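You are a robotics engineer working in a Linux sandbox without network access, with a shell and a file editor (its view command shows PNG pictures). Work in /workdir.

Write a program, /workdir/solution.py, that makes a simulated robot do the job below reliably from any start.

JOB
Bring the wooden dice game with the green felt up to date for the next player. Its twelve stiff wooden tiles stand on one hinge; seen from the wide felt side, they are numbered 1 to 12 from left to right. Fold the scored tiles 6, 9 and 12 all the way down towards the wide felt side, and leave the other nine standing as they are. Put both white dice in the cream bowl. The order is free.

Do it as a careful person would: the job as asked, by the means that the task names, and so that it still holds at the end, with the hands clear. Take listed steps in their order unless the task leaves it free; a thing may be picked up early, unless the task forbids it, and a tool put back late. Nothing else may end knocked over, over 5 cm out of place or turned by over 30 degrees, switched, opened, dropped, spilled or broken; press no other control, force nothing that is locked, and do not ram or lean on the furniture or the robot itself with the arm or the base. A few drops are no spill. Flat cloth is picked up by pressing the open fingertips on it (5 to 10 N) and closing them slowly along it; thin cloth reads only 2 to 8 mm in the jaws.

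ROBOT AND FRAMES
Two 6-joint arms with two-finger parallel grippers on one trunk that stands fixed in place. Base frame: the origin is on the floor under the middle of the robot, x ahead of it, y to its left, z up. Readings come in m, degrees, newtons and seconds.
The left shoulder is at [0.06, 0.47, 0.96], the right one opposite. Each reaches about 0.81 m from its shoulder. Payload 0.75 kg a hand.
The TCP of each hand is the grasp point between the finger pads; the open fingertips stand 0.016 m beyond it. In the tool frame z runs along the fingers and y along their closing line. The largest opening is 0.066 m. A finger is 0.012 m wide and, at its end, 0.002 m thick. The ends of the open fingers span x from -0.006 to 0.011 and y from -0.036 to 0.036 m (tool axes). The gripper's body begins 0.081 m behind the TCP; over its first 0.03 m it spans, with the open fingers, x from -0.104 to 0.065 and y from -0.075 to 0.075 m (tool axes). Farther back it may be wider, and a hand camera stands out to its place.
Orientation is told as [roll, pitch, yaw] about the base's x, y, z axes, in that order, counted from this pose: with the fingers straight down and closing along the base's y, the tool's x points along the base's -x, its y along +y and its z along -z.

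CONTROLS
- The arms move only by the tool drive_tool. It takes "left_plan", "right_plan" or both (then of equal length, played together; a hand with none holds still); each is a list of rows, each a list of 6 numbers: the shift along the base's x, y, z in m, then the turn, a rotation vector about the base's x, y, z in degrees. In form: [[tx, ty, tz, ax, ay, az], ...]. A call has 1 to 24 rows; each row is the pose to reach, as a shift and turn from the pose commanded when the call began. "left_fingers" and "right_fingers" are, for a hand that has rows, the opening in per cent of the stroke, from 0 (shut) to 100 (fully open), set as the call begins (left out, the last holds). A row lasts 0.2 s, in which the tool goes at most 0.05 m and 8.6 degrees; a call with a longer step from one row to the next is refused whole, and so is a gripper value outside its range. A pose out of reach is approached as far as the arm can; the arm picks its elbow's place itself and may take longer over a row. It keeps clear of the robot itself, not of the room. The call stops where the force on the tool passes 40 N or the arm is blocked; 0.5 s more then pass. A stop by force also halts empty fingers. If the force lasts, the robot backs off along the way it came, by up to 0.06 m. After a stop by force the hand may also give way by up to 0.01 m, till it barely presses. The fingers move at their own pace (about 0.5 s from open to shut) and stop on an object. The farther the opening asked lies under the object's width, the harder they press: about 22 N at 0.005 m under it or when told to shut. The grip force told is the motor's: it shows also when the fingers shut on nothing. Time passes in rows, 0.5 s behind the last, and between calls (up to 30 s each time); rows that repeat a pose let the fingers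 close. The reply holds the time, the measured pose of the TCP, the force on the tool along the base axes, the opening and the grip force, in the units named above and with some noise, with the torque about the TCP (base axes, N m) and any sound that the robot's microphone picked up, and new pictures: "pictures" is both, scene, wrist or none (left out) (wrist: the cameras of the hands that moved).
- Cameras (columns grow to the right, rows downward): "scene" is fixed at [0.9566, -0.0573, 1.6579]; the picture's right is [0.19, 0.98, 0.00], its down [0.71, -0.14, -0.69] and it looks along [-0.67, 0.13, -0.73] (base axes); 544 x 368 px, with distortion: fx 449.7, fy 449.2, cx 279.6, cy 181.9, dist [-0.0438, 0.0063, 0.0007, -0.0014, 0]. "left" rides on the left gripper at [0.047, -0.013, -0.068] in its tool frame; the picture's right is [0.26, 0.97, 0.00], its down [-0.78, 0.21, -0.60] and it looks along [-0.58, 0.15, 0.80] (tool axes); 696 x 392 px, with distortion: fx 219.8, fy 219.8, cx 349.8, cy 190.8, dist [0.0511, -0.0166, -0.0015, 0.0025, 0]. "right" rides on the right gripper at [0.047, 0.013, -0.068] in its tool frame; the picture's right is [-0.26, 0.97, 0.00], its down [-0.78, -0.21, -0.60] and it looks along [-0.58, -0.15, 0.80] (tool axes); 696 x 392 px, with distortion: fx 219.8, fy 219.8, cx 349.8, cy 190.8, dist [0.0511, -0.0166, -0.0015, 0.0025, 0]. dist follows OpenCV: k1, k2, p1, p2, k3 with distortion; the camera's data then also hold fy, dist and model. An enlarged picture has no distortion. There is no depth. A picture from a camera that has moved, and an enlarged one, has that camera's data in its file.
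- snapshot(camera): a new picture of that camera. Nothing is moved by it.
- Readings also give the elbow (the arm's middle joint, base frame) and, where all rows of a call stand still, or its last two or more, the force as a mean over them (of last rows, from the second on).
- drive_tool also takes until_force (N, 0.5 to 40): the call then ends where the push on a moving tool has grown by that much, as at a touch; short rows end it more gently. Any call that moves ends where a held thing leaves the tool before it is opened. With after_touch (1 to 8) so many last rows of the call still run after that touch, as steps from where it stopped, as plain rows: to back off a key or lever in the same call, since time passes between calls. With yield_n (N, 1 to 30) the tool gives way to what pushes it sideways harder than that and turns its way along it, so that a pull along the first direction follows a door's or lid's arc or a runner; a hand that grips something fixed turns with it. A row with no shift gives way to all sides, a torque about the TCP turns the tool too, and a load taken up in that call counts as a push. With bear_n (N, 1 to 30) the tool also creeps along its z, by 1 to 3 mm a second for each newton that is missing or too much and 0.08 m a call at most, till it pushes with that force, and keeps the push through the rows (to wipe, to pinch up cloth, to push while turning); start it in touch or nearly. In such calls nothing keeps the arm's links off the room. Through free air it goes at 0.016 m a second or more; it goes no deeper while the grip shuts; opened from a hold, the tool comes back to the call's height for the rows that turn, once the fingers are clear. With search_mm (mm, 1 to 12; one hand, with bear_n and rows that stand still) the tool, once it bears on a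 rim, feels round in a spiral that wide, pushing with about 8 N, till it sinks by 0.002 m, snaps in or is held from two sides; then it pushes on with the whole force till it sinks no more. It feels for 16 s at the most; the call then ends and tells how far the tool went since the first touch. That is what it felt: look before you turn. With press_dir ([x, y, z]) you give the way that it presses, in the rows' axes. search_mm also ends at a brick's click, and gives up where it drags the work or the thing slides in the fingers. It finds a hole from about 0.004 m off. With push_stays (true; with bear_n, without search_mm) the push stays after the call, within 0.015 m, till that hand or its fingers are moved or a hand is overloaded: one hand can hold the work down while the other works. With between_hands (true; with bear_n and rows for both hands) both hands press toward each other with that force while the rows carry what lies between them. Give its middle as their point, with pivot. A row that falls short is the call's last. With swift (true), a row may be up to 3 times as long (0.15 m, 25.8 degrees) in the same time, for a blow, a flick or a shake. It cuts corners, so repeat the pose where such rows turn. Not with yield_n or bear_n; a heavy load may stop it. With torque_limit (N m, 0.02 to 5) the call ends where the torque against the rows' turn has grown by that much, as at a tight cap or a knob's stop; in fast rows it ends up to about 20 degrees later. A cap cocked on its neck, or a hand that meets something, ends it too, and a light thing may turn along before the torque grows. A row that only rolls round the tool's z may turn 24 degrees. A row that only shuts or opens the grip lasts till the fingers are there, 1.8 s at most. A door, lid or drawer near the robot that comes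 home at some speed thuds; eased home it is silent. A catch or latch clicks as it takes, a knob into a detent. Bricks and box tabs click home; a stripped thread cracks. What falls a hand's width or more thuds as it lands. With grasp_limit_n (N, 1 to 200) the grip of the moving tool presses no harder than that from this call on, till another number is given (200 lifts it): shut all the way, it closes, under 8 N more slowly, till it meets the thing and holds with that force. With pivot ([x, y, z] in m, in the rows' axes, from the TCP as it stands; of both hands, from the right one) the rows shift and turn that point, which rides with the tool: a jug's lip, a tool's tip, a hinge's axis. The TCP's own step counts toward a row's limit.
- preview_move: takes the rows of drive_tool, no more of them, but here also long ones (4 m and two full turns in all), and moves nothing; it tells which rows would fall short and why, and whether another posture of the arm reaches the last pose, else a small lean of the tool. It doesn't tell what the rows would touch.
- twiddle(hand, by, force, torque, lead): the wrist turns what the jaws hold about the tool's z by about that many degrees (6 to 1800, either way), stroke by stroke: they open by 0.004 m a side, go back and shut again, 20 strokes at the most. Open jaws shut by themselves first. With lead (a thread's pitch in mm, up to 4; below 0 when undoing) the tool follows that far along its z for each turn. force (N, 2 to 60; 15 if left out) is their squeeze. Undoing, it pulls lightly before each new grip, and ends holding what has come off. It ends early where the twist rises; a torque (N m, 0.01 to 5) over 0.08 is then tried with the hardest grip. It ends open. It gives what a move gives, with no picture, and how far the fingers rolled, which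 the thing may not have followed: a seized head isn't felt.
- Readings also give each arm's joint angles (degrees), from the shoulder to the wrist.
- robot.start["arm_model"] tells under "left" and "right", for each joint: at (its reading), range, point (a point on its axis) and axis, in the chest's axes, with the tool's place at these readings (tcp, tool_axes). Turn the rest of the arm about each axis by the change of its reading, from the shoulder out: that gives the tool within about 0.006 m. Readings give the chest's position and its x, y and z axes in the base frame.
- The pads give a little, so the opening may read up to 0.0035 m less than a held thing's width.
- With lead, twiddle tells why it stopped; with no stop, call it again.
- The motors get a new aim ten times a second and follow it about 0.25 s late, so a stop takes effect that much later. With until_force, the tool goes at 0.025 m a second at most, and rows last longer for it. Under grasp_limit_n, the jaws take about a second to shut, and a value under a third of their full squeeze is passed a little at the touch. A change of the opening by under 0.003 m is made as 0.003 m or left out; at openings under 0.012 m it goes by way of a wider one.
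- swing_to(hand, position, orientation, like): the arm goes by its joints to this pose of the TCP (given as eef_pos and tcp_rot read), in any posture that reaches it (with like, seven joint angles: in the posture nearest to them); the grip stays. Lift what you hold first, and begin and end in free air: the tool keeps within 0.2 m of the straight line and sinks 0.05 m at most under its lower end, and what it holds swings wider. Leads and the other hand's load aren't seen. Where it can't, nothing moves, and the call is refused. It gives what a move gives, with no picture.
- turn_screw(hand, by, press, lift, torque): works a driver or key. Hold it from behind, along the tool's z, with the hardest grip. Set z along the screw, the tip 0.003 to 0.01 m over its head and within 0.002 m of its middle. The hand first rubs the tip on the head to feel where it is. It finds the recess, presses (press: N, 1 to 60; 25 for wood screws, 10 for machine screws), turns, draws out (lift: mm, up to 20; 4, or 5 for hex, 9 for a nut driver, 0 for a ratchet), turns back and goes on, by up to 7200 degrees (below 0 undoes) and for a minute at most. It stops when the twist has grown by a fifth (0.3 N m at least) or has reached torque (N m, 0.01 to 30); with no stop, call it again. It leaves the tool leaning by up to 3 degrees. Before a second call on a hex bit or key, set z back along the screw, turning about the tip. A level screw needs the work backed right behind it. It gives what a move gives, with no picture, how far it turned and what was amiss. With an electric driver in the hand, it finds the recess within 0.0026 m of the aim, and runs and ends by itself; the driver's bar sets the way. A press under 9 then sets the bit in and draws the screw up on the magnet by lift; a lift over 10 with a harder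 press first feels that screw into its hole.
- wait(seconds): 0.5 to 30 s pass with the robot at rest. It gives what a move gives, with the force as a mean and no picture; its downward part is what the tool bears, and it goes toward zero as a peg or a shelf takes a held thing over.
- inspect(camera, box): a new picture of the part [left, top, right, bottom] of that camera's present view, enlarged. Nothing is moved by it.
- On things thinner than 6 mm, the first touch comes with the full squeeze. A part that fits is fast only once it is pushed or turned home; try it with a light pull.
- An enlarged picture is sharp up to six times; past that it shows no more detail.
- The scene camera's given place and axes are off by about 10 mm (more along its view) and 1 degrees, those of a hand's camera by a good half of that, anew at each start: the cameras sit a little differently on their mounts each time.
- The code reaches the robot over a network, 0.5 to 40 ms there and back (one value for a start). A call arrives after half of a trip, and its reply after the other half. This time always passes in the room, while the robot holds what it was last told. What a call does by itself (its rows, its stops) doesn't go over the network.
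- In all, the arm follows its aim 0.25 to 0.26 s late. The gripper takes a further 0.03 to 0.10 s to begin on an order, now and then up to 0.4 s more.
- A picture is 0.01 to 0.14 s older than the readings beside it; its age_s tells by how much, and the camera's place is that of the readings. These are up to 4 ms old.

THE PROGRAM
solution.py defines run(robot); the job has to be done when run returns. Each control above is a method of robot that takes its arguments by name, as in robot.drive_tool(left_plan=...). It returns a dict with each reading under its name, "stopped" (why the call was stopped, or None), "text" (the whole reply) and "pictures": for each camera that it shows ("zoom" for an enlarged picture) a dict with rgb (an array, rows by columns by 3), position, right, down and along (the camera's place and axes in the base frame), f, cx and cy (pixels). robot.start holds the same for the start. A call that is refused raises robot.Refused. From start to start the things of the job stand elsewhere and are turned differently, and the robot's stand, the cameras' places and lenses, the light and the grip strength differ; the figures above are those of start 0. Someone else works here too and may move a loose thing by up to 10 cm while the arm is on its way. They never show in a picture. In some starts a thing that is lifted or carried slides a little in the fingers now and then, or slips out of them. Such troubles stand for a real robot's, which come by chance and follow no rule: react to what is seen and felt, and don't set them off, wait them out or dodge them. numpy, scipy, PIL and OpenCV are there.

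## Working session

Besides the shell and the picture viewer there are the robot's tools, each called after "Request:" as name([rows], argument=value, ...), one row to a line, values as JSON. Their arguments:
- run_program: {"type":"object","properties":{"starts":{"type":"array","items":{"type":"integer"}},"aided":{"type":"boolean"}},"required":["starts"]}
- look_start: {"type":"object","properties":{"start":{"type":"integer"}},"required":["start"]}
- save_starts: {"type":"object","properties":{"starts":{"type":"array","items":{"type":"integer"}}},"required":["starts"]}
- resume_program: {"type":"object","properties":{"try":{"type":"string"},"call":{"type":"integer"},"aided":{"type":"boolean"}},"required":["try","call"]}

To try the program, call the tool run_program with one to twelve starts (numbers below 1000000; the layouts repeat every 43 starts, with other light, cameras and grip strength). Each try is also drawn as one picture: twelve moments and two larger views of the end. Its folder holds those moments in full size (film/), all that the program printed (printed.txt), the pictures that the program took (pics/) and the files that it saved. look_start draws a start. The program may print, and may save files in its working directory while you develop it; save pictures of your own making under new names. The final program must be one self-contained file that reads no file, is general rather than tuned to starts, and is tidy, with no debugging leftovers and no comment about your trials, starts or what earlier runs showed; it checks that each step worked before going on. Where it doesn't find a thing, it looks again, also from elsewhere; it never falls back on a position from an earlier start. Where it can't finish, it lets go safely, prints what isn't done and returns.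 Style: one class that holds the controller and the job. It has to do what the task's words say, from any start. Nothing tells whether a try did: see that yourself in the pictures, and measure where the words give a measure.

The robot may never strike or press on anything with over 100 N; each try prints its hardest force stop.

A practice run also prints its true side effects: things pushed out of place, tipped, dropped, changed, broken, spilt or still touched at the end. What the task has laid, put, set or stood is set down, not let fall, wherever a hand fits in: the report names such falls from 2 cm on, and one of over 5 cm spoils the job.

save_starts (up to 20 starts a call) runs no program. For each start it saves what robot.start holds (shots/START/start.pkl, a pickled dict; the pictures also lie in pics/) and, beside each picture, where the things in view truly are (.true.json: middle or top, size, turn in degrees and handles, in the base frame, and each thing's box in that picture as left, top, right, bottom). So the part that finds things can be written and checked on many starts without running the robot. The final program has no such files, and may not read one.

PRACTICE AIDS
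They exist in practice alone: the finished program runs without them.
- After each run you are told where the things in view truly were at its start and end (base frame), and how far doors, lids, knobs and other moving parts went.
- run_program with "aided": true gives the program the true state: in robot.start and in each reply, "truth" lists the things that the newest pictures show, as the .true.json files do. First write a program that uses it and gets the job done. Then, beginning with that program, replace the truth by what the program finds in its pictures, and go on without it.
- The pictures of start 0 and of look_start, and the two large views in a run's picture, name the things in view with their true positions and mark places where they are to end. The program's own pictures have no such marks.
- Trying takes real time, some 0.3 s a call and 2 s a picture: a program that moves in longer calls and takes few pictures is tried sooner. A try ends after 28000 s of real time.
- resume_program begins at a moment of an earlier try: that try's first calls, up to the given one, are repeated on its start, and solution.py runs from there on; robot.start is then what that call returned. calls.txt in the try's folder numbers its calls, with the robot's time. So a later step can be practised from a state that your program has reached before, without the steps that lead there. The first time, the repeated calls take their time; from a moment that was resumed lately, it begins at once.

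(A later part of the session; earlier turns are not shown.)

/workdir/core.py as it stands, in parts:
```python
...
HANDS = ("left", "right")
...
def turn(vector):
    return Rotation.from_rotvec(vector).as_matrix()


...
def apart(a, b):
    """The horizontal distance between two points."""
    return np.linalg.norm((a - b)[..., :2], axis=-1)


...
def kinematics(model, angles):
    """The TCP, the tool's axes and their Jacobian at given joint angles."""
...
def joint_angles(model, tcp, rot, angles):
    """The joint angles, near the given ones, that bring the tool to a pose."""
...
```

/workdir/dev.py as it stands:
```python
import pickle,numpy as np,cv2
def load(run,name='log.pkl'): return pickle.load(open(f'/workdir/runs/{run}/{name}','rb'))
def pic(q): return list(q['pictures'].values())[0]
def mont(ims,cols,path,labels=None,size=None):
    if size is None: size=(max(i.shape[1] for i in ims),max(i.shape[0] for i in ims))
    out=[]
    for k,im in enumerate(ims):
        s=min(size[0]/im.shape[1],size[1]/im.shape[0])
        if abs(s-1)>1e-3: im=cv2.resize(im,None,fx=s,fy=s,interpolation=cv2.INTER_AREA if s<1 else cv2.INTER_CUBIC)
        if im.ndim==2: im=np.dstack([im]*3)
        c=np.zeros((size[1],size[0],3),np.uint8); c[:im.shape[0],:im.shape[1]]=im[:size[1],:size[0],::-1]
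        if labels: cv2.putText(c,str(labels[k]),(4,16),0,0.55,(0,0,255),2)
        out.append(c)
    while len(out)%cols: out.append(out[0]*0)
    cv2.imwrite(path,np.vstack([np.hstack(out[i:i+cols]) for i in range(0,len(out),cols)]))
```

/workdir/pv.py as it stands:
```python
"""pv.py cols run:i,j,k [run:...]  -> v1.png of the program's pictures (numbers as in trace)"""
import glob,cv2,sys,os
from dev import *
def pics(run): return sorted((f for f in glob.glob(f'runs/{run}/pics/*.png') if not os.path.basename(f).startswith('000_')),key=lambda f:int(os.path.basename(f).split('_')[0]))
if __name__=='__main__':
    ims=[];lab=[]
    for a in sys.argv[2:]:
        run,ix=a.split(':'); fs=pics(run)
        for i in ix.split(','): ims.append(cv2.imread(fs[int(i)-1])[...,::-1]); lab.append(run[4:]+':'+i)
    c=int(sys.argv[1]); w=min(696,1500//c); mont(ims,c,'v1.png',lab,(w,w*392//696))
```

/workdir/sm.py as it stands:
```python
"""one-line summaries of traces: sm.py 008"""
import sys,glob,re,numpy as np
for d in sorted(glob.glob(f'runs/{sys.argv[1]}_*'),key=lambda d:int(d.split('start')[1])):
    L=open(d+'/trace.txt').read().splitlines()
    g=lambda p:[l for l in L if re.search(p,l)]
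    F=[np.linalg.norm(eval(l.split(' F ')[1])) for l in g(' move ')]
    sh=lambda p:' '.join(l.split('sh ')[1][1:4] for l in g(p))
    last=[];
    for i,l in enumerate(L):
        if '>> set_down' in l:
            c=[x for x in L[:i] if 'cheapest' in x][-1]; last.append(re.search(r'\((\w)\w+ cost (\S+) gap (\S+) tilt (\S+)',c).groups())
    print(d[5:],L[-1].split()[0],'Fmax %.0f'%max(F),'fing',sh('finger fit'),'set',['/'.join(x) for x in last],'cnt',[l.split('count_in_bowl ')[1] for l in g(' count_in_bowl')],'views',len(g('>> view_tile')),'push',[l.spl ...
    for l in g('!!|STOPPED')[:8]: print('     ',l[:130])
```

Request:
run_program(starts=[6,17,11])

```text
start 6: the program ran to its end; ended at 190 s after 167 calls; force stops 0; side effects: none; picture: runs/011_start6/film.png
truly, at the start (base frame, m): number twelve tile middle [0.53, -0.09, 0.967], turned to -0.0 degrees (shut 0.0, open 120.0); number nine tile middle [0.53, -0.168, 0.967], turned to -0.0 degrees (shut 0.0, open 120.0); number six tile middle [0.53, -0.246, 0.967], turned to -0.0 degrees (shut 0.0, open 120.0); dice middle [0.47, 0.088, 0.928], turned 118.0 degrees; bowl middle [0.61, 0.13, 0.951], turned 4.0 degrees; dice middle [0.498, 0.212, 0.928], turned -58.0 degrees; number eight tile middle [0.53, -0.194, 0.967], turned to -0.0 degrees (shut 0.0, open 120.0); number seven tile middle [0.53, -0.22, 0.967], turned to -0.0 degrees (shut 0.0, open 120.0); number ten tile middle [0.53, -0.142, 0.967], turned to -0.0 degrees (shut 0.0, open 120.0); number five tile middle [0.53, -0.272, 0.967], turned to -0.0 degrees (shut 0.0, open 120.0); number eleven tile middle [0.53, -0.116, 0.967], turned to -0.0 degrees (shut 0.0, open 120.0); number four tile middle [0.53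, -0.298, 0.967], turned to -0.0 degrees (shut 0.0, open 120.0); number three tile middle [0.53, -0.324, 0.967], turned to -0.0 degrees (shut 0.0, open 120.0); number two tile middle [0.53, -0.35, 0.967], turned to -0.0 degrees (shut 0.0, open 120.0); number one tile middle [0.53, -0.376, 0.967], turned to -0.0 degrees (shut 0.0, open 120.0); dice game middle [0.607, -0.233, 0.937], turned 90.0 degrees
truly, at the end (base frame, m): number twelve tile middle [0.557, -0.09, 0.944], turned to 120.0 degrees (shut 0.0, open 120.0); number nine tile middle [0.557, -0.168, 0.944], turned to 120.0 degrees (shut 0.0, open 120.0); number six tile middle [0.557, -0.246, 0.944], turned to 120.0 degrees (shut 0.0, open 120.0); dice middle [0.611, 0.119, 0.935], turned 173.0 degrees; bowl middle [0.61, 0.13, 0.951], turned 4.0 degrees; dice middle [0.628, 0.131, 0.935], turned -61.0 degrees; number one tile middle [0.53, -0.376, 0.967], turned to -0.0 degrees (shut 0.0, open 120.0); number two tile middle [0.53, -0.35, 0.967], turned to -0.0 degrees (shut 0.0, open 120.0); number three tile middle [0.53, -0.324, 0.967], turned to -0.0 degrees (shut 0.0, open 120.0); number four tile middle [0.53, -0.298, 0.967], turned to -0.0 degrees (shut 0.0, open 120.0); number five tile middle [0.53, -0.272, 0.967], turned to -0.0 degrees (shut 0.0, open 120.0); number seven tile middle [0.53, -0.22, 0.967], turned to -0.0 degrees (shut 0.0, open 120.0); number eight tile middle [0.53, -0.194, 0.967], turned to -0.0 degrees (shut 0.0, open 120.0)
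truly, parts that move: number twelve tile turns from 0 (shut) to 120 (open) degrees: -0 at the start, -0 to 120 on the way, 120 at the end; number nine tile turns from 0 (shut) to 120 (open) degrees: -0 at the start, -0 to 120 on the way, 120 at the end; number six tile turns from 0 (shut) to 120 (open) degrees: -0 at the start, -0 to 120 on the way, 120 at the end; number eight tile turns from 0 (shut) to 120 (open) degrees: -0 at the start, -0 to -0 on the way, -0 at the end; number seven tile turns from 0 (shut) to 120 (open) degrees: -0 at the start, -0 to -0 on the way, -0 at the end; number ten tile turns from 0 (shut) to 120 (open) degrees: -0 at the start, -0 to -0 on the way, -0 at the end; number five tile turns from 0 (shut) to 120 (open) degrees: -0 at the start, -0 to -0 on the way, -0 at the end; number eleven tile turns from 0 (shut) to 120 (open) degrees: -0 at the start, -0 to -0 on the way, -0 at the end
Done.

start 17: the program ran to its end; ended at 172 s after 151 calls; force stops 0; side effects: none; picture: runs/011_start17/film.png
truly, at the start (base frame, m): number twelve tile middle [0.44, 0.11, 0.967], turned to -0.0 degrees (shut 0.0, open 120.0); number nine tile middle [0.44, 0.032, 0.967], turned to -0.0 degrees (shut 0.0, open 120.0); number six tile middle [0.44, -0.046, 0.967], turned to -0.0 degrees (shut 0.0, open 120.0); dice middle [0.407, 0.236, 0.928], turned 45.0 degrees; bowl middle [0.583, 0.25, 0.951], turned -156.0 degrees; dice middle [0.382, 0.296, 0.928], turned 103.0 degrees; number eleven tile middle [0.44, 0.084, 0.967], turned to -0.0 degrees (shut 0.0, open 120.0); number ten tile middle [0.44, 0.058, 0.967], turned to -0.0 degrees (shut 0.0, open 120.0); number eight tile middle [0.44, 0.006, 0.967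], turned to -0.0 degrees (shut 0.0, open 120.0); number seven tile middle [0.44, -0.02, 0.967], turned to -0.0 degrees (shut 0.0, open 120.0); number one tile middle [0.44, -0.176, 0.967], turned to -0.0 degrees (shut 0.0, open 120.0); number five tile middle [0.44, -0.072, 0.967], turned to -0.0 degrees (shut 0.0, open 120.0); number two tile middle [0.44, -0.15, 0.967], turned to -0.0 degrees (shut 0.0, open 120.0); number four tile middle [0.44, -0.098, 0.967], turned to -0.0 degrees (shut 0.0, open 120.0); number three tile middle [0.44, -0.124, 0.967], turned to -0.0 degrees (shut 0.0, open 120.0); dice game middle [0.517, -0.033, 0.937], turned 90.0 degrees
truly, at the end (base frame, m): number twelve tile middle [0.467, 0.11, 0.944], turned to 120.0 degrees (shut 0.0, open 120.0); number nine tile middle [0.467, 0.032, 0.944], turned to 120.0 degrees (shut 0.0, open 120.0); number six tile middle [0.467, -0.046, 0.944], turned to 120.0 degrees (shut 0.0, open 120.0); dice middle [0.573, 0.253, 0.935], turned 63.0 degrees; bowl middle [0.583, 0.25, 0.951], turned -156.0 degrees; dice middle [0.606, 0.245, 0.935], turned 64.0 degrees; number one tile middle [0.44, -0.176, 0.967], turned to -0.0 degrees (shut 0.0, open 120.0); number two tile middle [0.44, -0.15, 0.967], turned to -0.0 degrees (shut 0.0, open 120.0); jerky pouch middle [0.465, -0.805, 1.02], turned -180.0 degrees; number three tile middle [0.44, -0.124, 0.967], turned to -0.0 degrees (shut 0.0, open 120.0); mints pouch middle [0.45, -0.85, 1.017], turned -180.0 degrees; number four tile middle [0.44, -0.098, 0.967], turned to -0.0 degrees (shut 0.0, open 120.0)
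truly, parts that move: number twelve tile turns from 0 (shut) to 120 (open) degrees: -0 at the start, -0 to 120 on the way, 120 at the end; number nine tile turns from 0 (shut) to 120 (open) degrees: -0 at the start, -0 to 120 on the way, 120 at the end; number six tile turns from 0 (shut) to 120 (open) degrees: -0 at the start, -0 to 120 on the way, 120 at the end; number eleven tile turns from 0 (shut) to 120 (open) degrees: -0 at the start, -0 to -0 on the way, -0 at the end; number ten tile turns from 0 (shut) to 120 (open) degrees: -0 at the start, -0 to -0 on the way, -0 at the end; number eight tile turns from 0 (shut) to 120 (open) degrees: -0 at the start, -0 to -0 on the way, -0 at the end; number seven tile turns from 0 (shut) to 120 (open) degrees: -0 at the start, -0 to -0 on the way, -0 at the end; number one tile turns from 0 (shut) to 120 (open) degrees: -0 at the start, -0 to -0 on the way, -0 at the end
Done.

start 11: the program ran to its end; ended at 200 s after 180 calls; force stops 0; side effects: none; picture: runs/011_start11/film.png
truly, at the start (base frame, m): number twelve tile middle [0.523, -0.08, 0.967], turned to -0.0 degrees (shut 0.0, open 120.0); number nine tile middle [0.523, -0.158, 0.967], turned to -0.0 degrees (shut 0.0, open 120.0); number six tile middle [0.523, -0.236, 0.967], turned to -0.0 degrees (shut 0.0, open 120.0); dice middle [0.513, 0.066, 0.928], turned -27.0 degrees; bowl middle [0.62, 0.192, 0.951], turned 113.0 degrees; dice middle [0.467, 0.05, 0.928], turned 147.0 degrees; number seven tile middle [0.523, -0.21, 0.967], turned to -0.0 degrees (shut 0.0, open 120.0); number eight tile middle [0.523, -0.184, 0.967], turned to -0.0 degrees (shut 0.0, open 120.0); number five tile middle [0.523, -0.262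, 0.967], turned to -0.0 degrees (shut 0.0, open 120.0); number four tile middle [0.523, -0.288, 0.967], turned to -0.0 degrees (shut 0.0, open 120.0); number ten tile middle [0.523, -0.132, 0.967], turned to -0.0 degrees (shut 0.0, open 120.0); number three tile middle [0.523, -0.314, 0.967], turned to -0.0 degrees (shut 0.0, open 120.0); number eleven tile middle [0.523, -0.106, 0.967], turned to -0.0 degrees (shut 0.0, open 120.0); number two tile middle [0.523, -0.34, 0.967], turned to -0.0 degrees (shut 0.0, open 120.0); number one tile middle [0.523, -0.366, 0.967], turned to -0.0 degrees (shut 0.0, open 120.0); dice game middle [0.6, -0.223, 0.937], turned 90.0 degrees
truly, at the end (base frame, m): number twelve tile middle [0.55, -0.08, 0.944], turned to 120.0 degrees (shut 0.0, open 120.0); number nine tile middle [0.55, -0.158, 0.944], turned to 120.0 degrees (shut 0.0, open 120.0); number six tile middle [0.55, -0.236, 0.944], turned to 120.0 degrees (shut 0.0, open 120.0); dice middle [0.602, 0.202, 0.935], turned -28.0 degrees; bowl middle [0.62, 0.192, 0.951], turned 113.0 degrees; dice middle [0.63, 0.195, 0.935], turned 155.0 degrees; number one tile middle [0.523, -0.366, 0.967], turned to -0.0 degrees (shut 0.0, open 120.0); number two tile middle [0.523, -0.34, 0.967], turned to -0.0 degrees (shut 0.0, open 120.0); number three tile middle [0.523, -0.314, 0.967], turned to -0.0 degrees (shut 0.0, open 120.0); number four tile middle [0.523, -0.288, 0.967], turned to -0.0 degrees (shut 0.0, open 120.0); number five tile middle [0.523, -0.262, 0.967], turned to -0.0 degrees (shut 0.0, open 120.0); number seven tile middle [0.523, -0.21, 0.967], turned to -0.0 degrees (shut 0.0, open 120.0); number eight tile middle [0.523, -0.184, 0.967], turned to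 -0.0 degrees (shut 0.0, open 120.0)
truly, parts that move: number twelve tile turns from 0 (shut) to 120 (open) degrees: -0 at the start, -0 to 120 on the way, 120 at the end; number nine tile turns from 0 (shut) to 120 (open) degrees: -0 at the start, -0 to 120 on the way, 120 at the end; number six tile turns from 0 (shut) to 120 (open) degrees: -0 at the start, -0 to 120 on the way, 120 at the end; number seven tile turns from 0 (shut) to 120 (open) degrees: -0 at the start, -0 to -0 on the way, -0 at the end; number eight tile turns from 0 (shut) to 120 (open) degrees: -0 at the start, -0 to -0 on the way, -0 at the end; number five tile turns from 0 (shut) to 120 (open) degrees: -0 at the start, -0 to -0 on the way, -0 at the end; number four tile turns from 0 (shut) to 120 (open) degrees: -0 at the start, -0 to -0 on the way, -0 at the end; number ten tile turns from 0 (shut) to 120 (open) degrees: -0 at the start, -0 to -0 on the way, -0 at the end
Done.
```

```bash
cd /workdir && cp core.py core_v2.py; python3 sm.py 011; grep "read_tiles" runs/011_start17/trace.txt | cut -c1-110; awk '/>> push_tile/{f=1} f' runs/011_start6/trace.txt | grep " move " | head -14 | cut -c1-100;  awk '/>> put_in_bowl/{f=1} f' runs/008_start2/trace.txt | grep -v "steer\|grip" | head -60 | cut -c1-130
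```

```text
011_start6 167/53 Fmax 34 fing .00 .87 set ['l/5.2/5.9/28', 'l/9.8/7.1/28'] cnt ['1 -> 1', '2 -> 2'] views 6 push ['12', '9', '6'] failfit b0 g0 d8 reads 6
011_start11 180/53 Fmax 34 fing .00 .00 set ['l/2.6/8.1/20', 'l/7.1/3.5/16'] cnt ['1 -> 1', '2 -> 2'] views 7 push ['12', '12', '9', '6'] failfit b5 g0 d0 reads 7
011_start17 151/45 Fmax 37 fing .99 .88 set ['l/1.2/8.7/12', 'l/3.0/6.6/16'] cnt ['1 -> 1', '2 -> 2'] views 6 push ['12', '9', '6'] failfit b0 g0 d1 reads 6
83/34 read_tiles {7:0 8:0 9:0 10:0 11:0 12:0}
87/35 read_tiles {2:0 3:0 4:0 5:0 6:0 7:0 8:0 9:0}
89/36 read_tiles {1:0 2:0 3:0 4:0 5:0 6:0 7:0}
106/39 read_tiles {7:0 8:0 9:0 10:0 11:0 12:117}
130/42 read_tiles {5:0 6:0 7:0 8:0 9:117 10:0 11:0 12:117}
150/45 read_tiles {1:2 2:0 3:0 4:0 5:0 6:117 7:0 8:0}
115/44 move right [0.5267, -0.0908, 1.0438] err [-0.7, 1.2, -5.8] F [-15.0, -15.0, -6.0]
117/44 move right [0.5267, -0.0868, 1.0438] err [-0.7, -1.6, -0.6] F [-20.0, -19.0, -10.0]
119/45 move right [0.5284, -0.0866, 1.0106] err [-0.9, -1.6, 0.5] F [24.0, 23.0, 8.0]
122/46 move right [0.4977, -0.0867, 0.9831] err [-0.2, -1.0, -0.6] F [-12.0, -12.0, -4.0]
123/46 move right [0.5097, -0.0867, 0.9821] err [0.5, -0.2, -1.6] F [-17.0, -17.0, -6.0]
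124/46 move right [0.5297, -0.0868, 0.9821] err [0.6, -0.2, -1.3] F [-20.0, -18.0, -7.0]
125/46 move right [0.5487, -0.0868, 0.9821] err [-0.3, 0.4, -1.0] F [-23.0, -20.0, -8.0]
126/46 move right [0.5597, -0.0869, 0.9776] err [-1.5, -1.6, -0.6] F [-21.0, -18.0, -7.0]
127/46 move right [0.5677, -0.0869, 0.9706] err [1.5, 0.8, 0.1] F [-23.0, -21.0, -8.0]
133/46 move right [0.5692, -0.0861, 1.0343] err [-16.8, -14.0, 6.5] F [12.0, 11.0, 8.0]
134/46 move right [0.5094, -0.1415, 1.0586] err [1.1, 0.2, 1.9] F [22.0, 18.0, 9.0]
136/47 move right [0.5276, -0.1694, 1.0427] err [-0.7, 0.5, 1.9] F [-16.0, -12.0, -7.0]
136/47 move right [0.5276, -0.1694, 1.0427] err [-0.7, 0.5, 1.9] F [-16.0, -12.0, -7.0]
138/48 move right [0.5279, -0.1691, 1.0113] err [-0.8, -2.2, -2.2] F [23.0, 17.0, 7.0]
55/20 >> put_in_bowl left
55/20 cheapest plan(left cost 22.7 gap 2.6 tilt 44 head -42 end [0.5952, -0.0081, 0.9549])
57/20 move left [0.536, 0.0461, 1.0379] err [0.1, -2.3, -0.2] F [-0.0, 2.0, -9.0]
58/21     rim_ou fit([0.5767, -0.0079, 0.9226] yaw 0 skew [-0.2, 0.5, -0.0] n 8 sh 0.08)
58/21     rim_ou fit([0.7951, 0.2642, 0.9242] yaw -0 skew [-1.1, -0.2, -0.0] n 32 sh 0.62)
58/21     rim_ou fit([0.495, -0.0917, 0.9233] yaw -0 skew [-0.5, 0.2, 0.0] n 3 sh 0.03)
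58/21 fit_bowl left False [0.5809, -0.0065, 0.9201]
59/22     rim_ou fit([0.6048, 0.0102, 0.9251] yaw -0 skew [-0.1, 1.2, 0.0] n 114 sh 0.95)
59/22 fit_bowl scene True [0.6048, 0.0102, 0.9251]
59/22 cheapest plan(left cost 27.1 gap 0.5 tilt 40 head -40 end [0.5902, 0.0226, 0.9597])
60/22 move left [0.54, 0.0649, 1.0379] err [0.2, 0.9, -0.7] F [-13.0, 10.0, -8.0]
61/23     rim_ou fit([0.6118, 0.006, 0.9222] yaw -0 skew [0.3, 0.2, 0.0] n 7 sh 0.08)
61/23     rim_ou fit([0.6608, -0.0876, 0.9234] yaw -0 skew [0.0, 0.1, 0.0] n 21 sh 0.47)
61/23     rim_ou fit([0.5027, -0.1027, 0.9232] yaw 0 skew [-0.3, -0.2, 0.0] n 3 sh 0.03)
61/23 fit_bowl left False [0.6048, 0.0102, 0.9251]
62/24     rim_ou fit([0.6042, 0.0098, 0.9251] yaw -0 skew [-0.0, 1.2, 0.0] n 120 sh 1.00)
62/24 fit_bowl scene True [0.6042, 0.0098, 0.9251]
62/24 cheapest plan(left cost 27.0 gap 0.5 tilt 40 head -40 end [0.5896, 0.0221, 0.9596])
62/24 move left [0.5395, 0.0645, 1.0379] err [0.7, 1.3, -0.7] F [-13.0, 10.0, -8.0]
63/25     rim_ou fit([0.6107, 0.0086, 0.9224] yaw -0 skew [0.2, 0.1, 0.0] n 7 sh 0.08)
63/25     rim_ou fit([0.6611, -0.0872, 0.9234] yaw -0 skew [0.1, -0.1, 0.0] n 26 sh 0.57)
63/25     rim_ou fit([0.5135, -0.0936, 0.9234] yaw 0 skew [-0.7, -0.1, 0.0] n 4 sh 0.04)
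63/25 fit_bowl left False [0.6042, 0.0098, 0.9251]
64/26     rim_ou fit([0.6041, 0.0102, 0.9251] yaw 0 skew [-0.1, 1.2, 0.0] n 119 sh 0.99)
64/26 fit_bowl scene True [0.6041, 0.0102, 0.9251]
64/26 cheapest plan(left cost 27.0 gap 0.5 tilt 40 head -40 end [0.5895, 0.0225, 0.9597])
64/26 move left [0.5394, 0.0649, 1.0379] err [0.8, 0.9, -0.7] F [-13.0, 10.0, -8.0]
65/27     rim_ou fit([0.609, 0.0097, 0.9223] yaw -0 skew [-0.1, -0.0, 0.0] n 6 sh 0.07)
65/27     rim_ou fit([0.6611, -0.0878, 0.9233] yaw -0 skew [0.2, -0.1, 0.0] n 26 sh 0.57)
65/27     rim_ou fit([0.5249, -0.0946, 0.924] yaw -0 skew [-0.6, -1.2, 0.0] n 16 sh 0.13)
65/27 fit_bowl left False [0.6041, 0.0102, 0.9251]
66/28     rim_ou fit([0.6044, 0.0096, 0.9251] yaw -0 skew [-0.0, 1.2, 0.0] n 120 sh 1.00)
66/28 fit_bowl scene True [0.6044, 0.0096, 0.9251]
66/28 cheapest plan(left cost 27.1 gap 0.5 tilt 40 head -40 end [0.5898, 0.0219, 0.9597])
66/28 move left [0.5397, 0.0643, 1.0379] err [0.5, 1.5, -0.7] F [-13.0, 10.0, -8.0]
67/29     rim_ou fit([0.6081, 0.0104, 0.9229] yaw 0 skew [0.0, -0.0, 0.0] n 8 sh 0.09)
67/29     rim_ou fit([0.6655, -0.0907, 0.9232] yaw -0 skew [1.0, 0.4, 0.0] n 25 sh 0.53)
67/29     rim_ou fit([0.5251, -0.0943, 0.9242] yaw 0 skew [-0.7, -1.0, 0.0] n 15 sh 0.12)
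67/29 fit_bowl left False [0.6044, 0.0096, 0.9251]
68/30     rim_ou fit([0.6044, 0.01, 0.9251] yaw -0 skew [-0.0, 1.2, 0.0] n 120 sh 1.00)
68/30 fit_bowl scene True [0.6044, 0.01, 0.9251]
68/30 cheapest plan(left cost 27.0 gap 0.5 tilt 40 head -40 end [0.5898, 0.0223, 0.9597])
68/30 !! put_in_bowl RuntimeError('no way into the bowl is found')
68/30 >> put_on_counter left [0.5442, 0.1842, 0.9258]
68/30 cheapest plan(left cost 1.8 gap 11.0 tilt 16 head -31 end [0.5453, 0.1836, 0.9255])
69/30 move left [0.5175, 0.2, 1.0379] err [2.0, -0.5, 5.1] F [-2.0, 1.0, -10.0]
70/31     rim_ou fit([0.5637, 0.0529, 0.9235] yaw 0 skew [-2.1, -0.2, 0.0] n 24 sh 0.41)
70/31     rim_ou fit([0.6857, 0.3442, 0.9225] yaw 0 skew [-0.9, 0.2, 0.0] n 15 sh 0.18)
70/31     rim_ou fit([0.7128, 0.3346, 0.9232] yaw 0 skew [-0.3, -0.3, -0.0] n 15 sh 0.21)
70/31     rim_ou fit([0.6676, 0.3381, 0.9232] yaw -0 skew [-0.0, 0.2, 0.0] n 24 sh 0.26)
70/31     rim_ou fit([0.7182, 0.3294, 0.9229] yaw 0 skew [0.1, -0.8, 0.0] n 21 sh 0.32)
70/31 fit_bowl left False [0.6044, 0.01, 0.9251]
71/32     die_ou fit([0.5283, 0.1852, 0.9251] yaw 45 skew [0.1, 0.1, -0.0] n 2 sh 0.03)
71/32 fit_die left [0.5453, 0.1836, 0.9255] False
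71/32 cheapest plan(left cost 1.8 gap 11.0 tilt 16 head -31 end [0.5453, 0.1836, 0.9255])
72/32 move left [0.5175, 0.2, 1.0379] err [-0.8, 0.7, -3.7] F [25.0, -14.0, 9.0]
74/32 move left [0.5405, 0.1864, 0.9447] err [-0.2, -2.0, 0.0] F [-18.0, 9.0, -4.0]
74/32 >> set_down left [0.5453, 0.1836, 0.9255]
75/32 move left [0.5453, 0.1836, 0.9255] err [-1.2, 0.5, -0.8] F [2.0, -2.0, 7.0]
77/32 move left [0.5145, 0.2018, 1.0379] err [4.5, -3.8, 7.5] F [-1.0, -0.0, -8.0]
```

```bash
cd /workdir && python3 pv.py 3 008_start2:21,23,22,31; grep -n "fit_bowl" runs/011_start11/trace.txt | cut -c1-100; grep -A14 ">> push_tile 12" runs/011_start11/trace.txt | grep -v "game_o" | head -3; awk '/>> push_tile/{f=1} f' runs/011_start11/trace.txt | grep -v "game_o\|grip\|cheapest" | head -34 | cut -c1-110; grep -n "fit_bowl" runs/008_start2/trace.txt | grep True | grep -v scene | cut -c1-100
```

```text
20:7/5 fit_bowl scene False None
30:9/6 fit_bowl right False None
41:12/7 fit_bowl right False None
51:14/8 fit_bowl right False None
61:16/9 fit_bowl right False None
71:18/10 fit_bowl right False None
80:22/11 fit_bowl left True [0.6151, 0.1865, 0.9256]
86:25/12 fit_bowl left True [0.6191, 0.1888, 0.926]
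140:52/23 fit_bowl left True [0.6176, 0.1879, 0.9268]
149:57/25 fit_bowl left True [0.618, 0.1877, 0.9257]
164:66/26 fit_bowl left True [0.6184, 0.1892, 0.9262]
204:87/34 fit_bowl left True [0.618, 0.1882, 0.9269]
213:92/36 fit_bowl left True [0.6182, 0.188, 0.9251]
229:102/37 fit_bowl left True [0.6183, 0.1892, 0.9266]
112/41 >> push_tile 12
112/41 cheapest plan(left cost 1250.0 gap 10.8 tilt 38 head 5 end [0.5613, -0.0835, 0.9737])
112/41 cheapest plan(left cost 1154.2 gap 12.6 tilt 38 head 5 end [0.5613, -0.0815, 0.9737])
112/41 >> push_tile 12
113/41       steer r [1.0, 220.0, -19.0] miss [-0.3, 0.9, -9.3]
114/41       steer r [0.0, -1.0, 9.0] miss [0.9, 2.0, 0.4]
114/41 move right [0.5213, -0.0788, 1.0467] err [0.9, 2.0, 0.4] F [-10.0, -8.0, -4.0]
115/41 move right [0.5214, -0.0748, 1.0467] err [1.1, -2.4, 0.3] F [-10.0, -8.0, -4.0]
116/42 fit_game True [0.5941, -0.2216, 0.9233] -0.6133 bias [-2.5, -0.8, -0.0]
117/42       steer r [-7.0, 5.0, -34.0] miss [-0.5, -0.1, -6.0]
118/42       steer r [0.0, 0.0, 6.0] miss [-0.2, -0.6, 6.7]
119/42       steer r [0.0, 1.0, -7.0] miss [-0.6, 0.2, -8.4]
120/42       steer r [1.0, -0.0, 8.0] miss [0.3, -0.4, 12.7]
121/42       steer r [-0.0, 1.0, -13.0] miss [1.2, 0.3, -7.9]
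122/42       steer r [-1.0, -0.0, 8.0] miss [0.6, 0.2, 8.9]
122/42 move right [0.5156, -0.0738, 1.0133] err [0.6, 0.2, 8.9] F [-15.0, -17.0, -11.0]
123/43 fit_game True [0.5932, -0.2217, 0.9228] -0.7261 bias [-2.5, -0.8, -0.0]
124/43       steer r [-31.0, 0.0, -37.0] miss [0.1, -1.1, -18.4]
125/43       steer r [-0.0, 1.0, 18.0] miss [-0.0, 1.6, 2.9]
126/43       steer r [0.0, -1.0, -3.0] miss [-1.5, 0.5, 1.3]
127/43       steer r [1.0, -1.0, -1.0] miss [0.3, -0.3, -3.1]
128/43       steer r [-0.0, 0.0, 3.0] miss [1.1, -0.5, 3.7]
128/43 move right [0.485, -0.0733, 0.9853] err [1.1, -0.5, 3.7] F [-9.0, -12.0, -8.0]
129/43       steer r [11.0, 0.0, -5.0] miss [-3.1, -1.0, -7.6]
129/43 move right [0.497, -0.0735, 0.9843] err [-3.1, -1.0, -7.6] F [-16.0, -16.0, -4.0]
130/43       steer r [-0.0, -0.0, 63.0] miss [2.7, 3.4, -0.4]
130/43 move right [0.4939, -0.0745, 1.0393] err [2.7, 3.4, -0.4] F [-18.0, -22.0, -12.0]
130/43 >> view_tile 12
131/43       steer r [4.0, -61.0, 22.0] miss [1.9, -1.9, 7.8]
132/43       steer r [-2.0, 2.0, -8.0] miss [-0.4, -0.3, -0.9]
132/43 move right [0.4967, -0.129, 1.0608] err [-0.4, -0.3, -0.9] F [25.0, 18.0, 13.0]
133/44 fit_game True [0.5949, -0.2221, 0.9244] -0.8894 bias [-2.4, -1.0, -0.0]
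133/44 read_tiles {6:0 7:0 8:0 9:0 10:0 11:0 12:0}
133/44 >> push_tile 12
134/44       steer r [18.0, 53.0, -13.0] miss [-1.5, 0.9, -5.6]
134/44 move right [0.5172, -0.0779, 1.0474] err [-1.5, 0.9, -5.6] F [-20.0, -20.0, -12.0]
135/44       steer r [1.0, 3.0, 6.0] miss [1.9, 0.5, -1.7]
72:28/11 fit_bowl right True [0.578, -0.0092, 0.9219]
78:31/12 fit_bowl right True [0.5809, -0.0065, 0.9201]
215:87/36 fit_bowl left True [0.6065, 0.0004, 0.9277]
331:134/58 fit_bowl left True [0.5909, 0.0041, 0.9113]
370:155/65 fit_bowl left True [0.5899, 0.0051, 0.9124]
379:160/67 fit_bowl left True [0.5894, 0.0063, 0.9122]
396:171/68 fit_bowl left True [0.5906, 0.0064, 0.9116]
447:200/78 fit_bowl right True [0.5826, -0.0027, 0.9206]
455:204/80 fit_bowl right True [0.5821, -0.0026, 0.9175]
472:215/81 fit_bowl right True [0.5797, -0.0131, 0.9189]
```

View /workdir/v1.png

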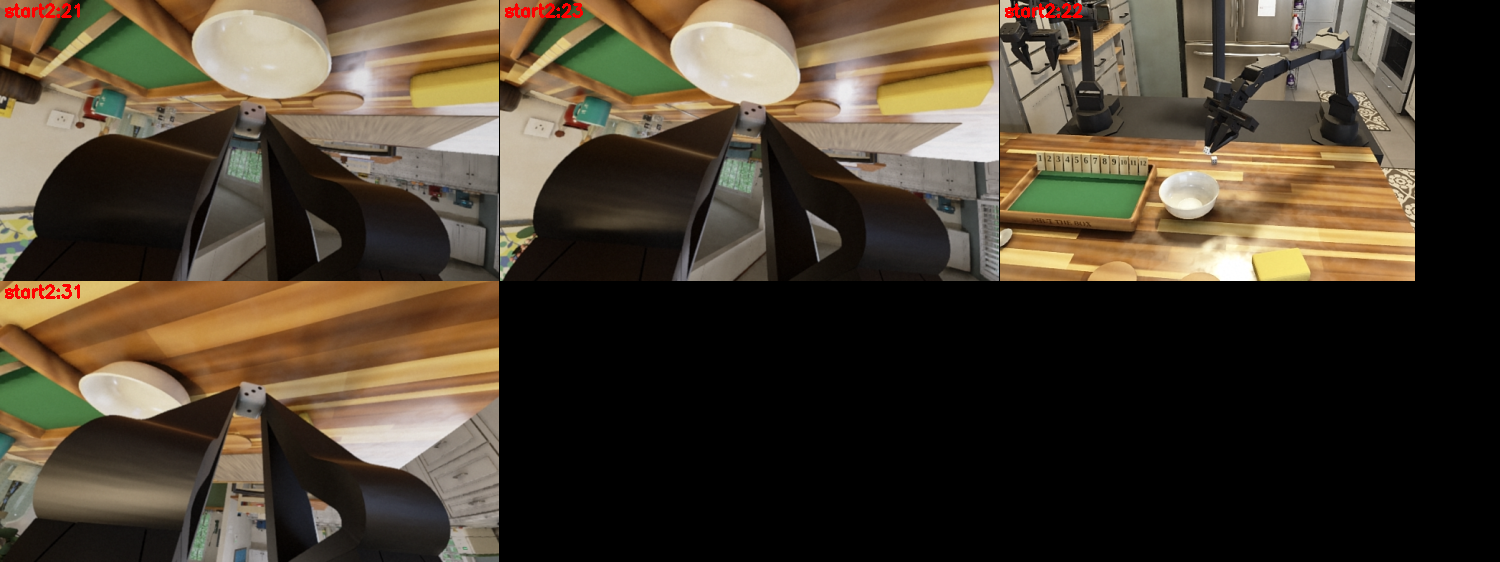

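```bash
cd /workdir && cat > play2.py <<'E'
import pickle,sys,numpy as np
from core import *
np.set_printoptions(precision=2,suppress=True,linewidth=200)
def series(run,hand):
    st,log=pickle.load(open(f'runs/{run}/log.pkl','rb')); m=st['arm_model'][hand]
    q=np.radians(st[hand+'_joint angles']); qc=q.copy(); P,Rm,_=kinematics(m,q); out=[]
    for i,(n,k,r) in enumerate(log):
        if n!='drive_tool' or hand+'_plan' not in k: continue
        rows=np.array(k[hand+'_plan']); path=[]
        for row in rows:
            qc=joint_angles(m,P+row[:3],turn(np.radians(row[3:]))@Rm,qc); path.append(qc)
        P=P+rows[-1,:3]; Rm=turn(np.radians(rows[-1,3:]))@Rm
        qn=np.radians(r[hand+'_joint angles']); tcp=kinematics(m,qn)[0]
        out.append(dict(i=i+1,q0=q,q=qn,qc=qc,path=np.array(path),reach=apart(tcp,np.array(m['point'][1])),text=r.get('text'),F=r[hand+'_contact_force'],res=np.linalg.norm(kinematics(m,qc)[0]-P))); q=qn
    return out
if __name__=='__main__':
  for run in sys.argv[1:]:
    for hand in HANDS:
        S=series(run,hand)
        if len(S)<12: continue
        o=''
        for j in (0,1,3,5):
            d=np.degrees([s['q'][j]-s['q0'][j] for s in S]); e=np.degrees([s['qc'][j]-s['q'][j] for s in S]); R=np.array([s['reach'] for s in S])
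            last=np.array([np.sign(s['path'][-1,j]-s['path'][max(len(s['path'])-2,0),j]) if len(s['path'])>1 else 0 for s in S])
            o+=' |j%d'%j
            for lo,hi in (((0,.4),(.4,.52),(.52,.8)) if j==1 else ((0,1),)):
                a=(d>.4)&(last>0)&(R>lo)&(R<hi); b=(d<-.4)&(last<0)&(R>lo)&(R<hi)
                o+=' %5.2f(%.2f,%.2f)'%(np.median(e[a])-np.median(e[b]),e[a].std(),e[b].std()) if a.sum() and b.sum() else '     -           '
        print('%-12s'%run,hand[0],o)
E
python3 play2.py 011_start6 011_start11 011_start17 010_start0 008_start13 008_start2 007_start13
```

```text
011_start6   l  |j0  0.32(0.19,0.14) |j1     -             2.00(0.19,0.31)  2.49(0.29,0.30) |j3  1.15(0.75,0.54) |j5  0.32(0.34,0.39)
011_start6   r  |j0  0.21(0.24,0.24) |j1     -             2.70(0.12,0.05)  3.36(10.55,0.21) |j3  1.90(0.61,13.63) |j5  1.00(9.58,0.34)
011_start11  l  |j0  0.21(0.06,0.09) |j1     -             1.90(0.00,0.00)  2.33(0.21,0.22) |j3  0.86(0.60,0.40) |j5  0.29(0.28,0.34)
011_start11  r  |j0  0.29(0.09,0.29) |j1  0.92(0.00,0.22)  2.35(0.31,0.55)  2.68(0.94,0.30) |j3  1.47(1.05,2.13) |j5  0.43(5.56,0.60)
011_start17  l  |j0  0.17(0.17,0.30) |j1  2.16(0.13,0.09)  2.42(0.26,0.01)  2.33(0.77,0.43) |j3  1.65(0.82,6.13) |j5  0.66(3.37,0.64)
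011_start17  r  |j0  0.38(0.14,0.19) |j1     -                -             3.34(0.45,0.14) |j3  2.15(53.53,0.91) |j5  1.13(0.43,0.66)
010_start0   r  |j0  0.25(0.21,0.25) |j1  2.24(0.19,0.20)  2.23(0.26,0.25)  3.12(0.27,0.52) |j3  1.27(0.72,0.69) |j5  0.40(0.53,0.46)
008_start13  l  |j0  0.20(0.09,0.16) |j1     -             2.03(0.30,0.00)  3.03(0.88,1.01) |j3  2.31(0.68,2.03) |j5  0.69(1.10,0.35)
008_start13  r  |j0  0.30(0.18,0.19) |j1  2.07(0.19,0.23)  2.40(0.25,0.32)  2.54(0.43,0.23) |j3  1.21(1.00,0.81) |j5  0.50(0.42,0.31)
008_start2   l  |j0  0.25(0.13,0.16) |j1     -                -             2.46(0.47,0.38) |j3  1.15(0.66,0.85) |j5  0.60(0.56,0.43)
008_start2   r  |j0  0.16(0.18,0.23) |j1     -             2.26(0.20,0.30)  2.53(0.60,0.40) |j3  1.64(0.81,1.09) |j5  0.57(0.73,0.54)
007_start13  l  |j0  0.37(0.15,0.19) |j1  2.26(0.18,0.24)  2.13(0.18,0.18)  2.79(0.38,0.15) |j3  1.14(0.33,0.48) |j5  0.45(0.25,0.31)
007_start13  r  |j0  0.35(0.18,0.17) |j1  2.39(0.27,0.12)  2.24(0.16,0.19)     -            |j3  1.10(0.30,0.38) |j5  0.52(0.36,0.27)
```

```bash
cd /workdir && python3 - <<'E'
from play2 import *
S=series('011_start11','right')
for s in S:
    if 108<=s['i']<=146: print(s['i'],len(s['path']),'q',np.degrees(s['q'][[1,3,5]]),'dq',np.degrees((s['q']-s['q0'])[[0,1,3,5]]),'cmd-q',np.degrees((s['qc']-s['q'])[[0,1,3,5]]),'res %.4f'%s['res'],'R %.2f'%s['reach'],np.round(s['F']))
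E
```

```text
109 5 q [29.2 44.1 98.5] dq [-9.2 -2.1  1.   9.9] cmd-q [-0.06 -1.3  -1.1   0.51] res 0.0000 R 0.51 [-4. -2. -9.]
111 4 q [24.2 52.2 98.6] dq [-8.1 -5.   8.1  0.1] cmd-q [ 0.07 -1.57 -0.26  0.45] res 0.0000 R 0.49 [23.  9. 10.]
113 12 q [39.8 34.3 84.1] dq [ 24.6  15.6 -17.9 -14.5] cmd-q [ 0.15  1.54 -3.64  1.49] res 0.0000 R 0.60 [-16. -16.  -8.]
114 2 q [39.7 32.7 84.5] dq [-0.2 -0.1 -1.6  0.4] cmd-q [-0.29  1.87 -4.38  2.42] res 0.0000 R 0.60 [-10.  -8.  -4.]
115 4 q [39.7 32.7 84.5] dq [-0.1  0.   0.   0. ] cmd-q [-0.19  1.87 -4.38  2.42] res 0.0000 R 0.60 [-10.  -8.  -4.]
117 2 q [40.4 39.2 81.9] dq [ 3.   0.7  6.5 -2.6] cmd-q [ 0.16  0.71 -2.06  1.28] res 0.0000 R 0.60 [9. 9. 7.]
118 2 q [40.2 37.4 83.1] dq [ 0.1 -0.2 -1.8  1.2] cmd-q [ 0.16  0.68 -3.07  1.46] res 0.0000 R 0.60 [-14. -16.  -9.]
119 2 q [40.4 39.7 81.5] dq [ 0.   0.2  2.3 -1.6] cmd-q [-0.2   0.74 -2.6   1.42] res 0.0000 R 0.60 [-4. -3. -2.]
120 2 q [40.3 36.1 83.8] dq [-0.1 -0.1 -3.6  2.3] cmd-q [-0.16  1.13 -2.61  1.05] res 0.0000 R 0.60 [-21. -22. -11.]
121 2 q [40.7 39.1 81.6] dq [ 0.   0.4  3.  -2.2] cmd-q [ 0.2   0.73 -1.74  1.08] res 0.0000 R 0.60 [6. 7. 8.]
122 2 q [40.4 36.5 83.4] dq [ 0.1 -0.3 -2.6  1.8] cmd-q [ 0.18  0.34 -2.5   1.4 ] res 0.0000 R 0.60 [-15. -17. -11.]
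124 9 q [34.8 56.7 72.9] dq [  2.5  -5.6  20.2 -10.5] cmd-q [ 0.17 -1.61 -1.    0.38] res 0.0000 R 0.58 [19. 21.  4.]
125 4 q [32.6 56.9 72.1] dq [ 0.1 -2.2  0.2 -0.8] cmd-q [ 0.09 -0.94 -2.88  1.15] res 0.0000 R 0.58 [-0.  0. -7.]
126 2 q [33.  56.4 73. ] dq [ 0.   0.4 -0.5  0.9] cmd-q [-0.22  1.39 -2.53  1.44] res 0.0000 R 0.58 [-7. -9. -0.]
127 2 q [33.3 56.6 72.7] dq [-0.1  0.3  0.2 -0.3] cmd-q [-0.19  1.13 -1.61  0.79] res 0.0000 R 0.58 [3. 5. 7.]
128 2 q [33.3 55.4 73.7] dq [ 0.   0.  -1.2  1. ] cmd-q [-0.23 -0.33 -1.68  0.63] res 0.0000 R 0.58 [ -9. -12.  -8.]
129 2 q [35.  54.5 73.1] dq [-0.9  1.7 -0.9 -0.6] cmd-q [-0.34  1.44 -3.08  1.24] res 0.0000 R 0.58 [-16. -16.  -4.]
130 4 q [38.1 37.4 85.8] dq [  0.1   3.1 -17.1  12.7] cmd-q [-0.04  1.43 -3.43  1.64] res 0.0000 R 0.59 [-18. -22. -12.]
131 4 q [30.7 42.4 89.6] dq [-12.   -7.4   5.    3.8] cmd-q [-0.09 -1.16 -1.32  1.17] res 0.0000 R 0.55 [22. 17. 10.]
132 2 q [30.3 44.8 88.1] dq [ 0.1 -0.4  2.4 -1.5] cmd-q [ 0.36 -1.06 -1.72  0.88] res 0.0000 R 0.55 [25. 18. 13.]
134 3 q [39.6 33.4 85.6] dq [  7.2   9.3 -11.4  -2.5] cmd-q [ 0.29  2.58 -5.18  2.27] res 0.0000 R 0.60 [-20. -20. -12.]
135 2 q [42.1 28.3 87.8] dq [ 0.3  2.5 -5.1  2.2] cmd-q [ 0.21  2.49 -5.58  2.65] res 0.0000 R 0.60 [-21. -21. -12.]
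137 2 q [39.6 38.6 81.8] dq [ 2.6 -2.5 10.3 -6. ] cmd-q [ 0.26 -0.85 -2.44  1.52] res 0.0000 R 0.60 [23. 23.  9.]
138 2 q [40.4 38.6 82.4] dq [0.1 0.8 0.  0.6] cmd-q [ 0.2   2.07 -3.95  2.11] res 0.0000 R 0.60 [-15. -18.  -7.]
140 7 q [33.  56.1 73.3] dq [ 2.6 -7.4 17.5 -9.1] cmd-q [ 0.22 -1.41 -1.03  0.52] res 0.0000 R 0.58 [19. 21.  5.]
141 2 q [32.9 57.6 72.1] dq [ 0.  -0.1  1.5 -1.2] cmd-q [-0.22 -0.17 -2.    1.09] res 0.0000 R 0.58 [-4. -4. -4.]
142 2 q [33.5 55.8 73.3] dq [-0.2  0.6 -1.8  1.2] cmd-q [-0.15  1.25 -2.7   1.3 ] res 0.0000 R 0.58 [-16. -18.  -6.]
143 2 q [35.5 52.8 74. ] dq [-1.   2.  -3.   0.7] cmd-q [-0.13  1.1  -2.43  1.05] res 0.0000 R 0.59 [-18. -19.  -7.]
144 4 q [39.4 46.3 75.8] dq [-1.4  3.9 -6.5  1.8] cmd-q [-0.2   1.29 -3.1   1.57] res 0.0000 R 0.60 [-19. -19.  -7.]
145 4 q [43.9 37.9 79.2] dq [-1.6  4.5 -8.4  3.4] cmd-q [-0.2   2.05 -4.62  2.23] res 0.0000 R 0.61 [-22. -21.  -8.]
146 2 q [47.  33.  80.7] dq [-0.8  3.1 -4.9  1.5] cmd-q [-0.22  3.05 -6.69  3.32] res 0.0000 R 0.62 [-23. -22.  -8.]
```

```bash
cd /workdir && python3 - <<'E'
from play2 import *
A=[]
for run in '011_start6 011_start11 011_start17 010_start0 008_start13 008_start2 007_start13 008_start17 008_start6'.split():
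  for hand in HANDS:
    S=series(run,hand)
    if len(S)<12: continue
    q=np.degrees([s['q'] for s in S]); d=np.degrees([s['q']-s['q0'] for s in S]); e=np.degrees([s['qc']-s['q'] for s in S])
    last=np.degrees([s['path'][-1]-s['path'][max(len(s['path'])-2,0)] for s in S])
    bad=np.cumsum(np.array([s['res'] for s in S])>1e-3)>0
    o='%-12s %s bad%3d'%(run,hand[0],bad.sum())
    for lo,hi in ((20,38),(38,48),(48,65),(65,130)):
        k=(q[:,3]>lo)&(q[:,3]<=hi)&~bad
        a=k&(d[:,3]>.8)&(last[:,3]>0); b=k&(d[:,3]<-.8)&(last[:,3]<0)
        o+=' | %5.2f %5.2f'%(np.median(e[a,3]) if a.any() else np.nan,np.median(e[b,3]) if b.any() else np.nan)
    print(o)
E
grep -h "short\|reach" -i runs/011_start11/calls.txt | head; python3 - <<'E'
import pickle
st,log=pickle.load(open('/workdir/runs/011_start11/log.pkl','rb'))
print(st['arm_model']['right'])
print({k for n,_,r in log for k in r})
E
```

```text
011_start6   l bad  0 |   nan   nan | -1.73 -1.83 | -1.05 -1.54 |  0.22   nan
011_start6   r bad 32 |   nan -5.55 | -1.42 -2.08 | -0.97 -3.08 |  0.83   nan
011_start11  l bad  0 |   nan   nan | -1.03 -1.61 | -1.03 -1.87 |  0.28   nan
011_start11  r bad 26 |   nan -4.01 | -1.74 -2.25 | -1.00 -2.43 |  0.41 -0.11
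011_start17  l bad  7 | -2.42 -3.14 | -0.91 -1.82 | -0.48 -2.11 | -0.13 -1.15
011_start17  r bad  4 |  0.84 -1.08 |  0.26 -1.87 |  0.30 -1.17 |   nan   nan
010_start0   r bad  0 |   nan -0.97 |  0.69 -2.10 | -1.16 -2.42 | -0.44 -1.41
008_start13  l bad  0 |   nan -4.65 | -0.52 -2.25 |   nan -0.60 |  0.24 -0.97
008_start13  r bad  0 | -3.47 -3.83 | -1.25 -1.54 |   nan -2.06 | -0.24 -1.41
008_start2   l bad  0 | -2.13 -2.29 | -1.02 -2.46 | -0.83 -1.72 |  0.28   nan
008_start2   r bad  0 |   nan -3.37 | -1.45 -1.88 | -1.12 -2.14 | -0.04 -1.53
007_start13  l bad  0 |   nan   nan |   nan -1.35 | -0.63 -2.09 | -0.13 -1.18
007_start13  r bad  0 |   nan   nan |   nan   nan |   nan -1.43 | -0.37 -1.34
008_start17  l bad  0 | -0.26 -4.51 | -0.68 -2.02 | -0.57 -2.00 |  0.02 -1.03
008_start17  r bad  0 | -1.74 -2.29 | -0.35 -1.47 | -0.25 -1.59 |  0.56   nan
008_start6   l bad  0 |   nan -0.71 | -1.11 -1.91 | -0.72 -1.67 |  0.17   nan
008_start6   r bad 25 |   nan -2.59 | -1.39 -2.27 | -0.98 -2.11 | -0.51 -1.64
{'at': [49.05, 1.58, 0.0, 66.98, 0.06, 112.14, 49.01], 'range': [[-175.0, 175.0], [-104.0, 70.0], [0.0, 0.0], [2.0, 178.0], [-175.0, 175.0], [-105.0, 126.0], [-175.0, 175.0]], 'point': [[0.06, -0.47, -0.0481], [0.06, -0.47, 0.0], [0.06, -0.47, 0.0], [0.1044, -0.4188, 0.2982], [0.2265, -0.2782, 0.3713], [0.2875, -0.2079, 0.4079], [0.2865, -0.2088, 0.3032]], 'axis': [[0.0, 0.0, 1.0], [-0.7553, 0.6554, 0.0], [0.0, 0.0, 0.0], [-0.7553, 0.6554, 0.0], [0.6101, 0.703, 0.3655], [-0.7555, 0.6551, 0.001], [-0.0088, -0.0086, -0.9999]], 'slides': [False, False, False, False, False, False, False], 'tcp': [0.2858, -0.2096, 0.2082], 'tool_axes': [[-1.0, -0.0002, 0.008], [-0.0003, 1.0, -0.0086], [-0.008, -0.0086, -0.9999]]}
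{'3.77 times; it has an f, cx and cy of its own', 'right_tcp_rot', '3.14 times; it has an f, cx and cy of its own', 'left_eef_pos', '5.94 times; it has an f, cx and cy of its own', '5.95 times; it has an f, cx and cy of its own', "left joints allow a turn about the tool's z of", 'right_contact_force', 'right_grip_force', 'taken', 't', 'right_mean force', '6.03 times; it has an f, cx and cy of its own', '3.33 times; it has an f, cx and cy of its own', 'chest position', 'right hand out of reach, approached as far as the arm can', 'left_contact_force', 'left_torque', 'pictures', 'right_opening', 'left_mean force', 'right_eef_pos', 'right_joint angles', 'left_opening', '6.04 times; it has an f, cx and cy of its own', '3.32 times; it has an f, cx and cy of its own', 'left_tcp_rot', 'chest axes', 'stopped', 'right_torque', 'left_elbow', '3.15 times; it has an f, cx and cy of its own', '3.80 times; it has an f, cx and cy of its own', 'left_joint angles', 'right_elbow', 'left_grip_force', "right joints allow a turn about the tool's z of", '5.97 times; it has an f, cx and cy of its own', '3.94 times; it has an f, cx and cy of its own'}
```

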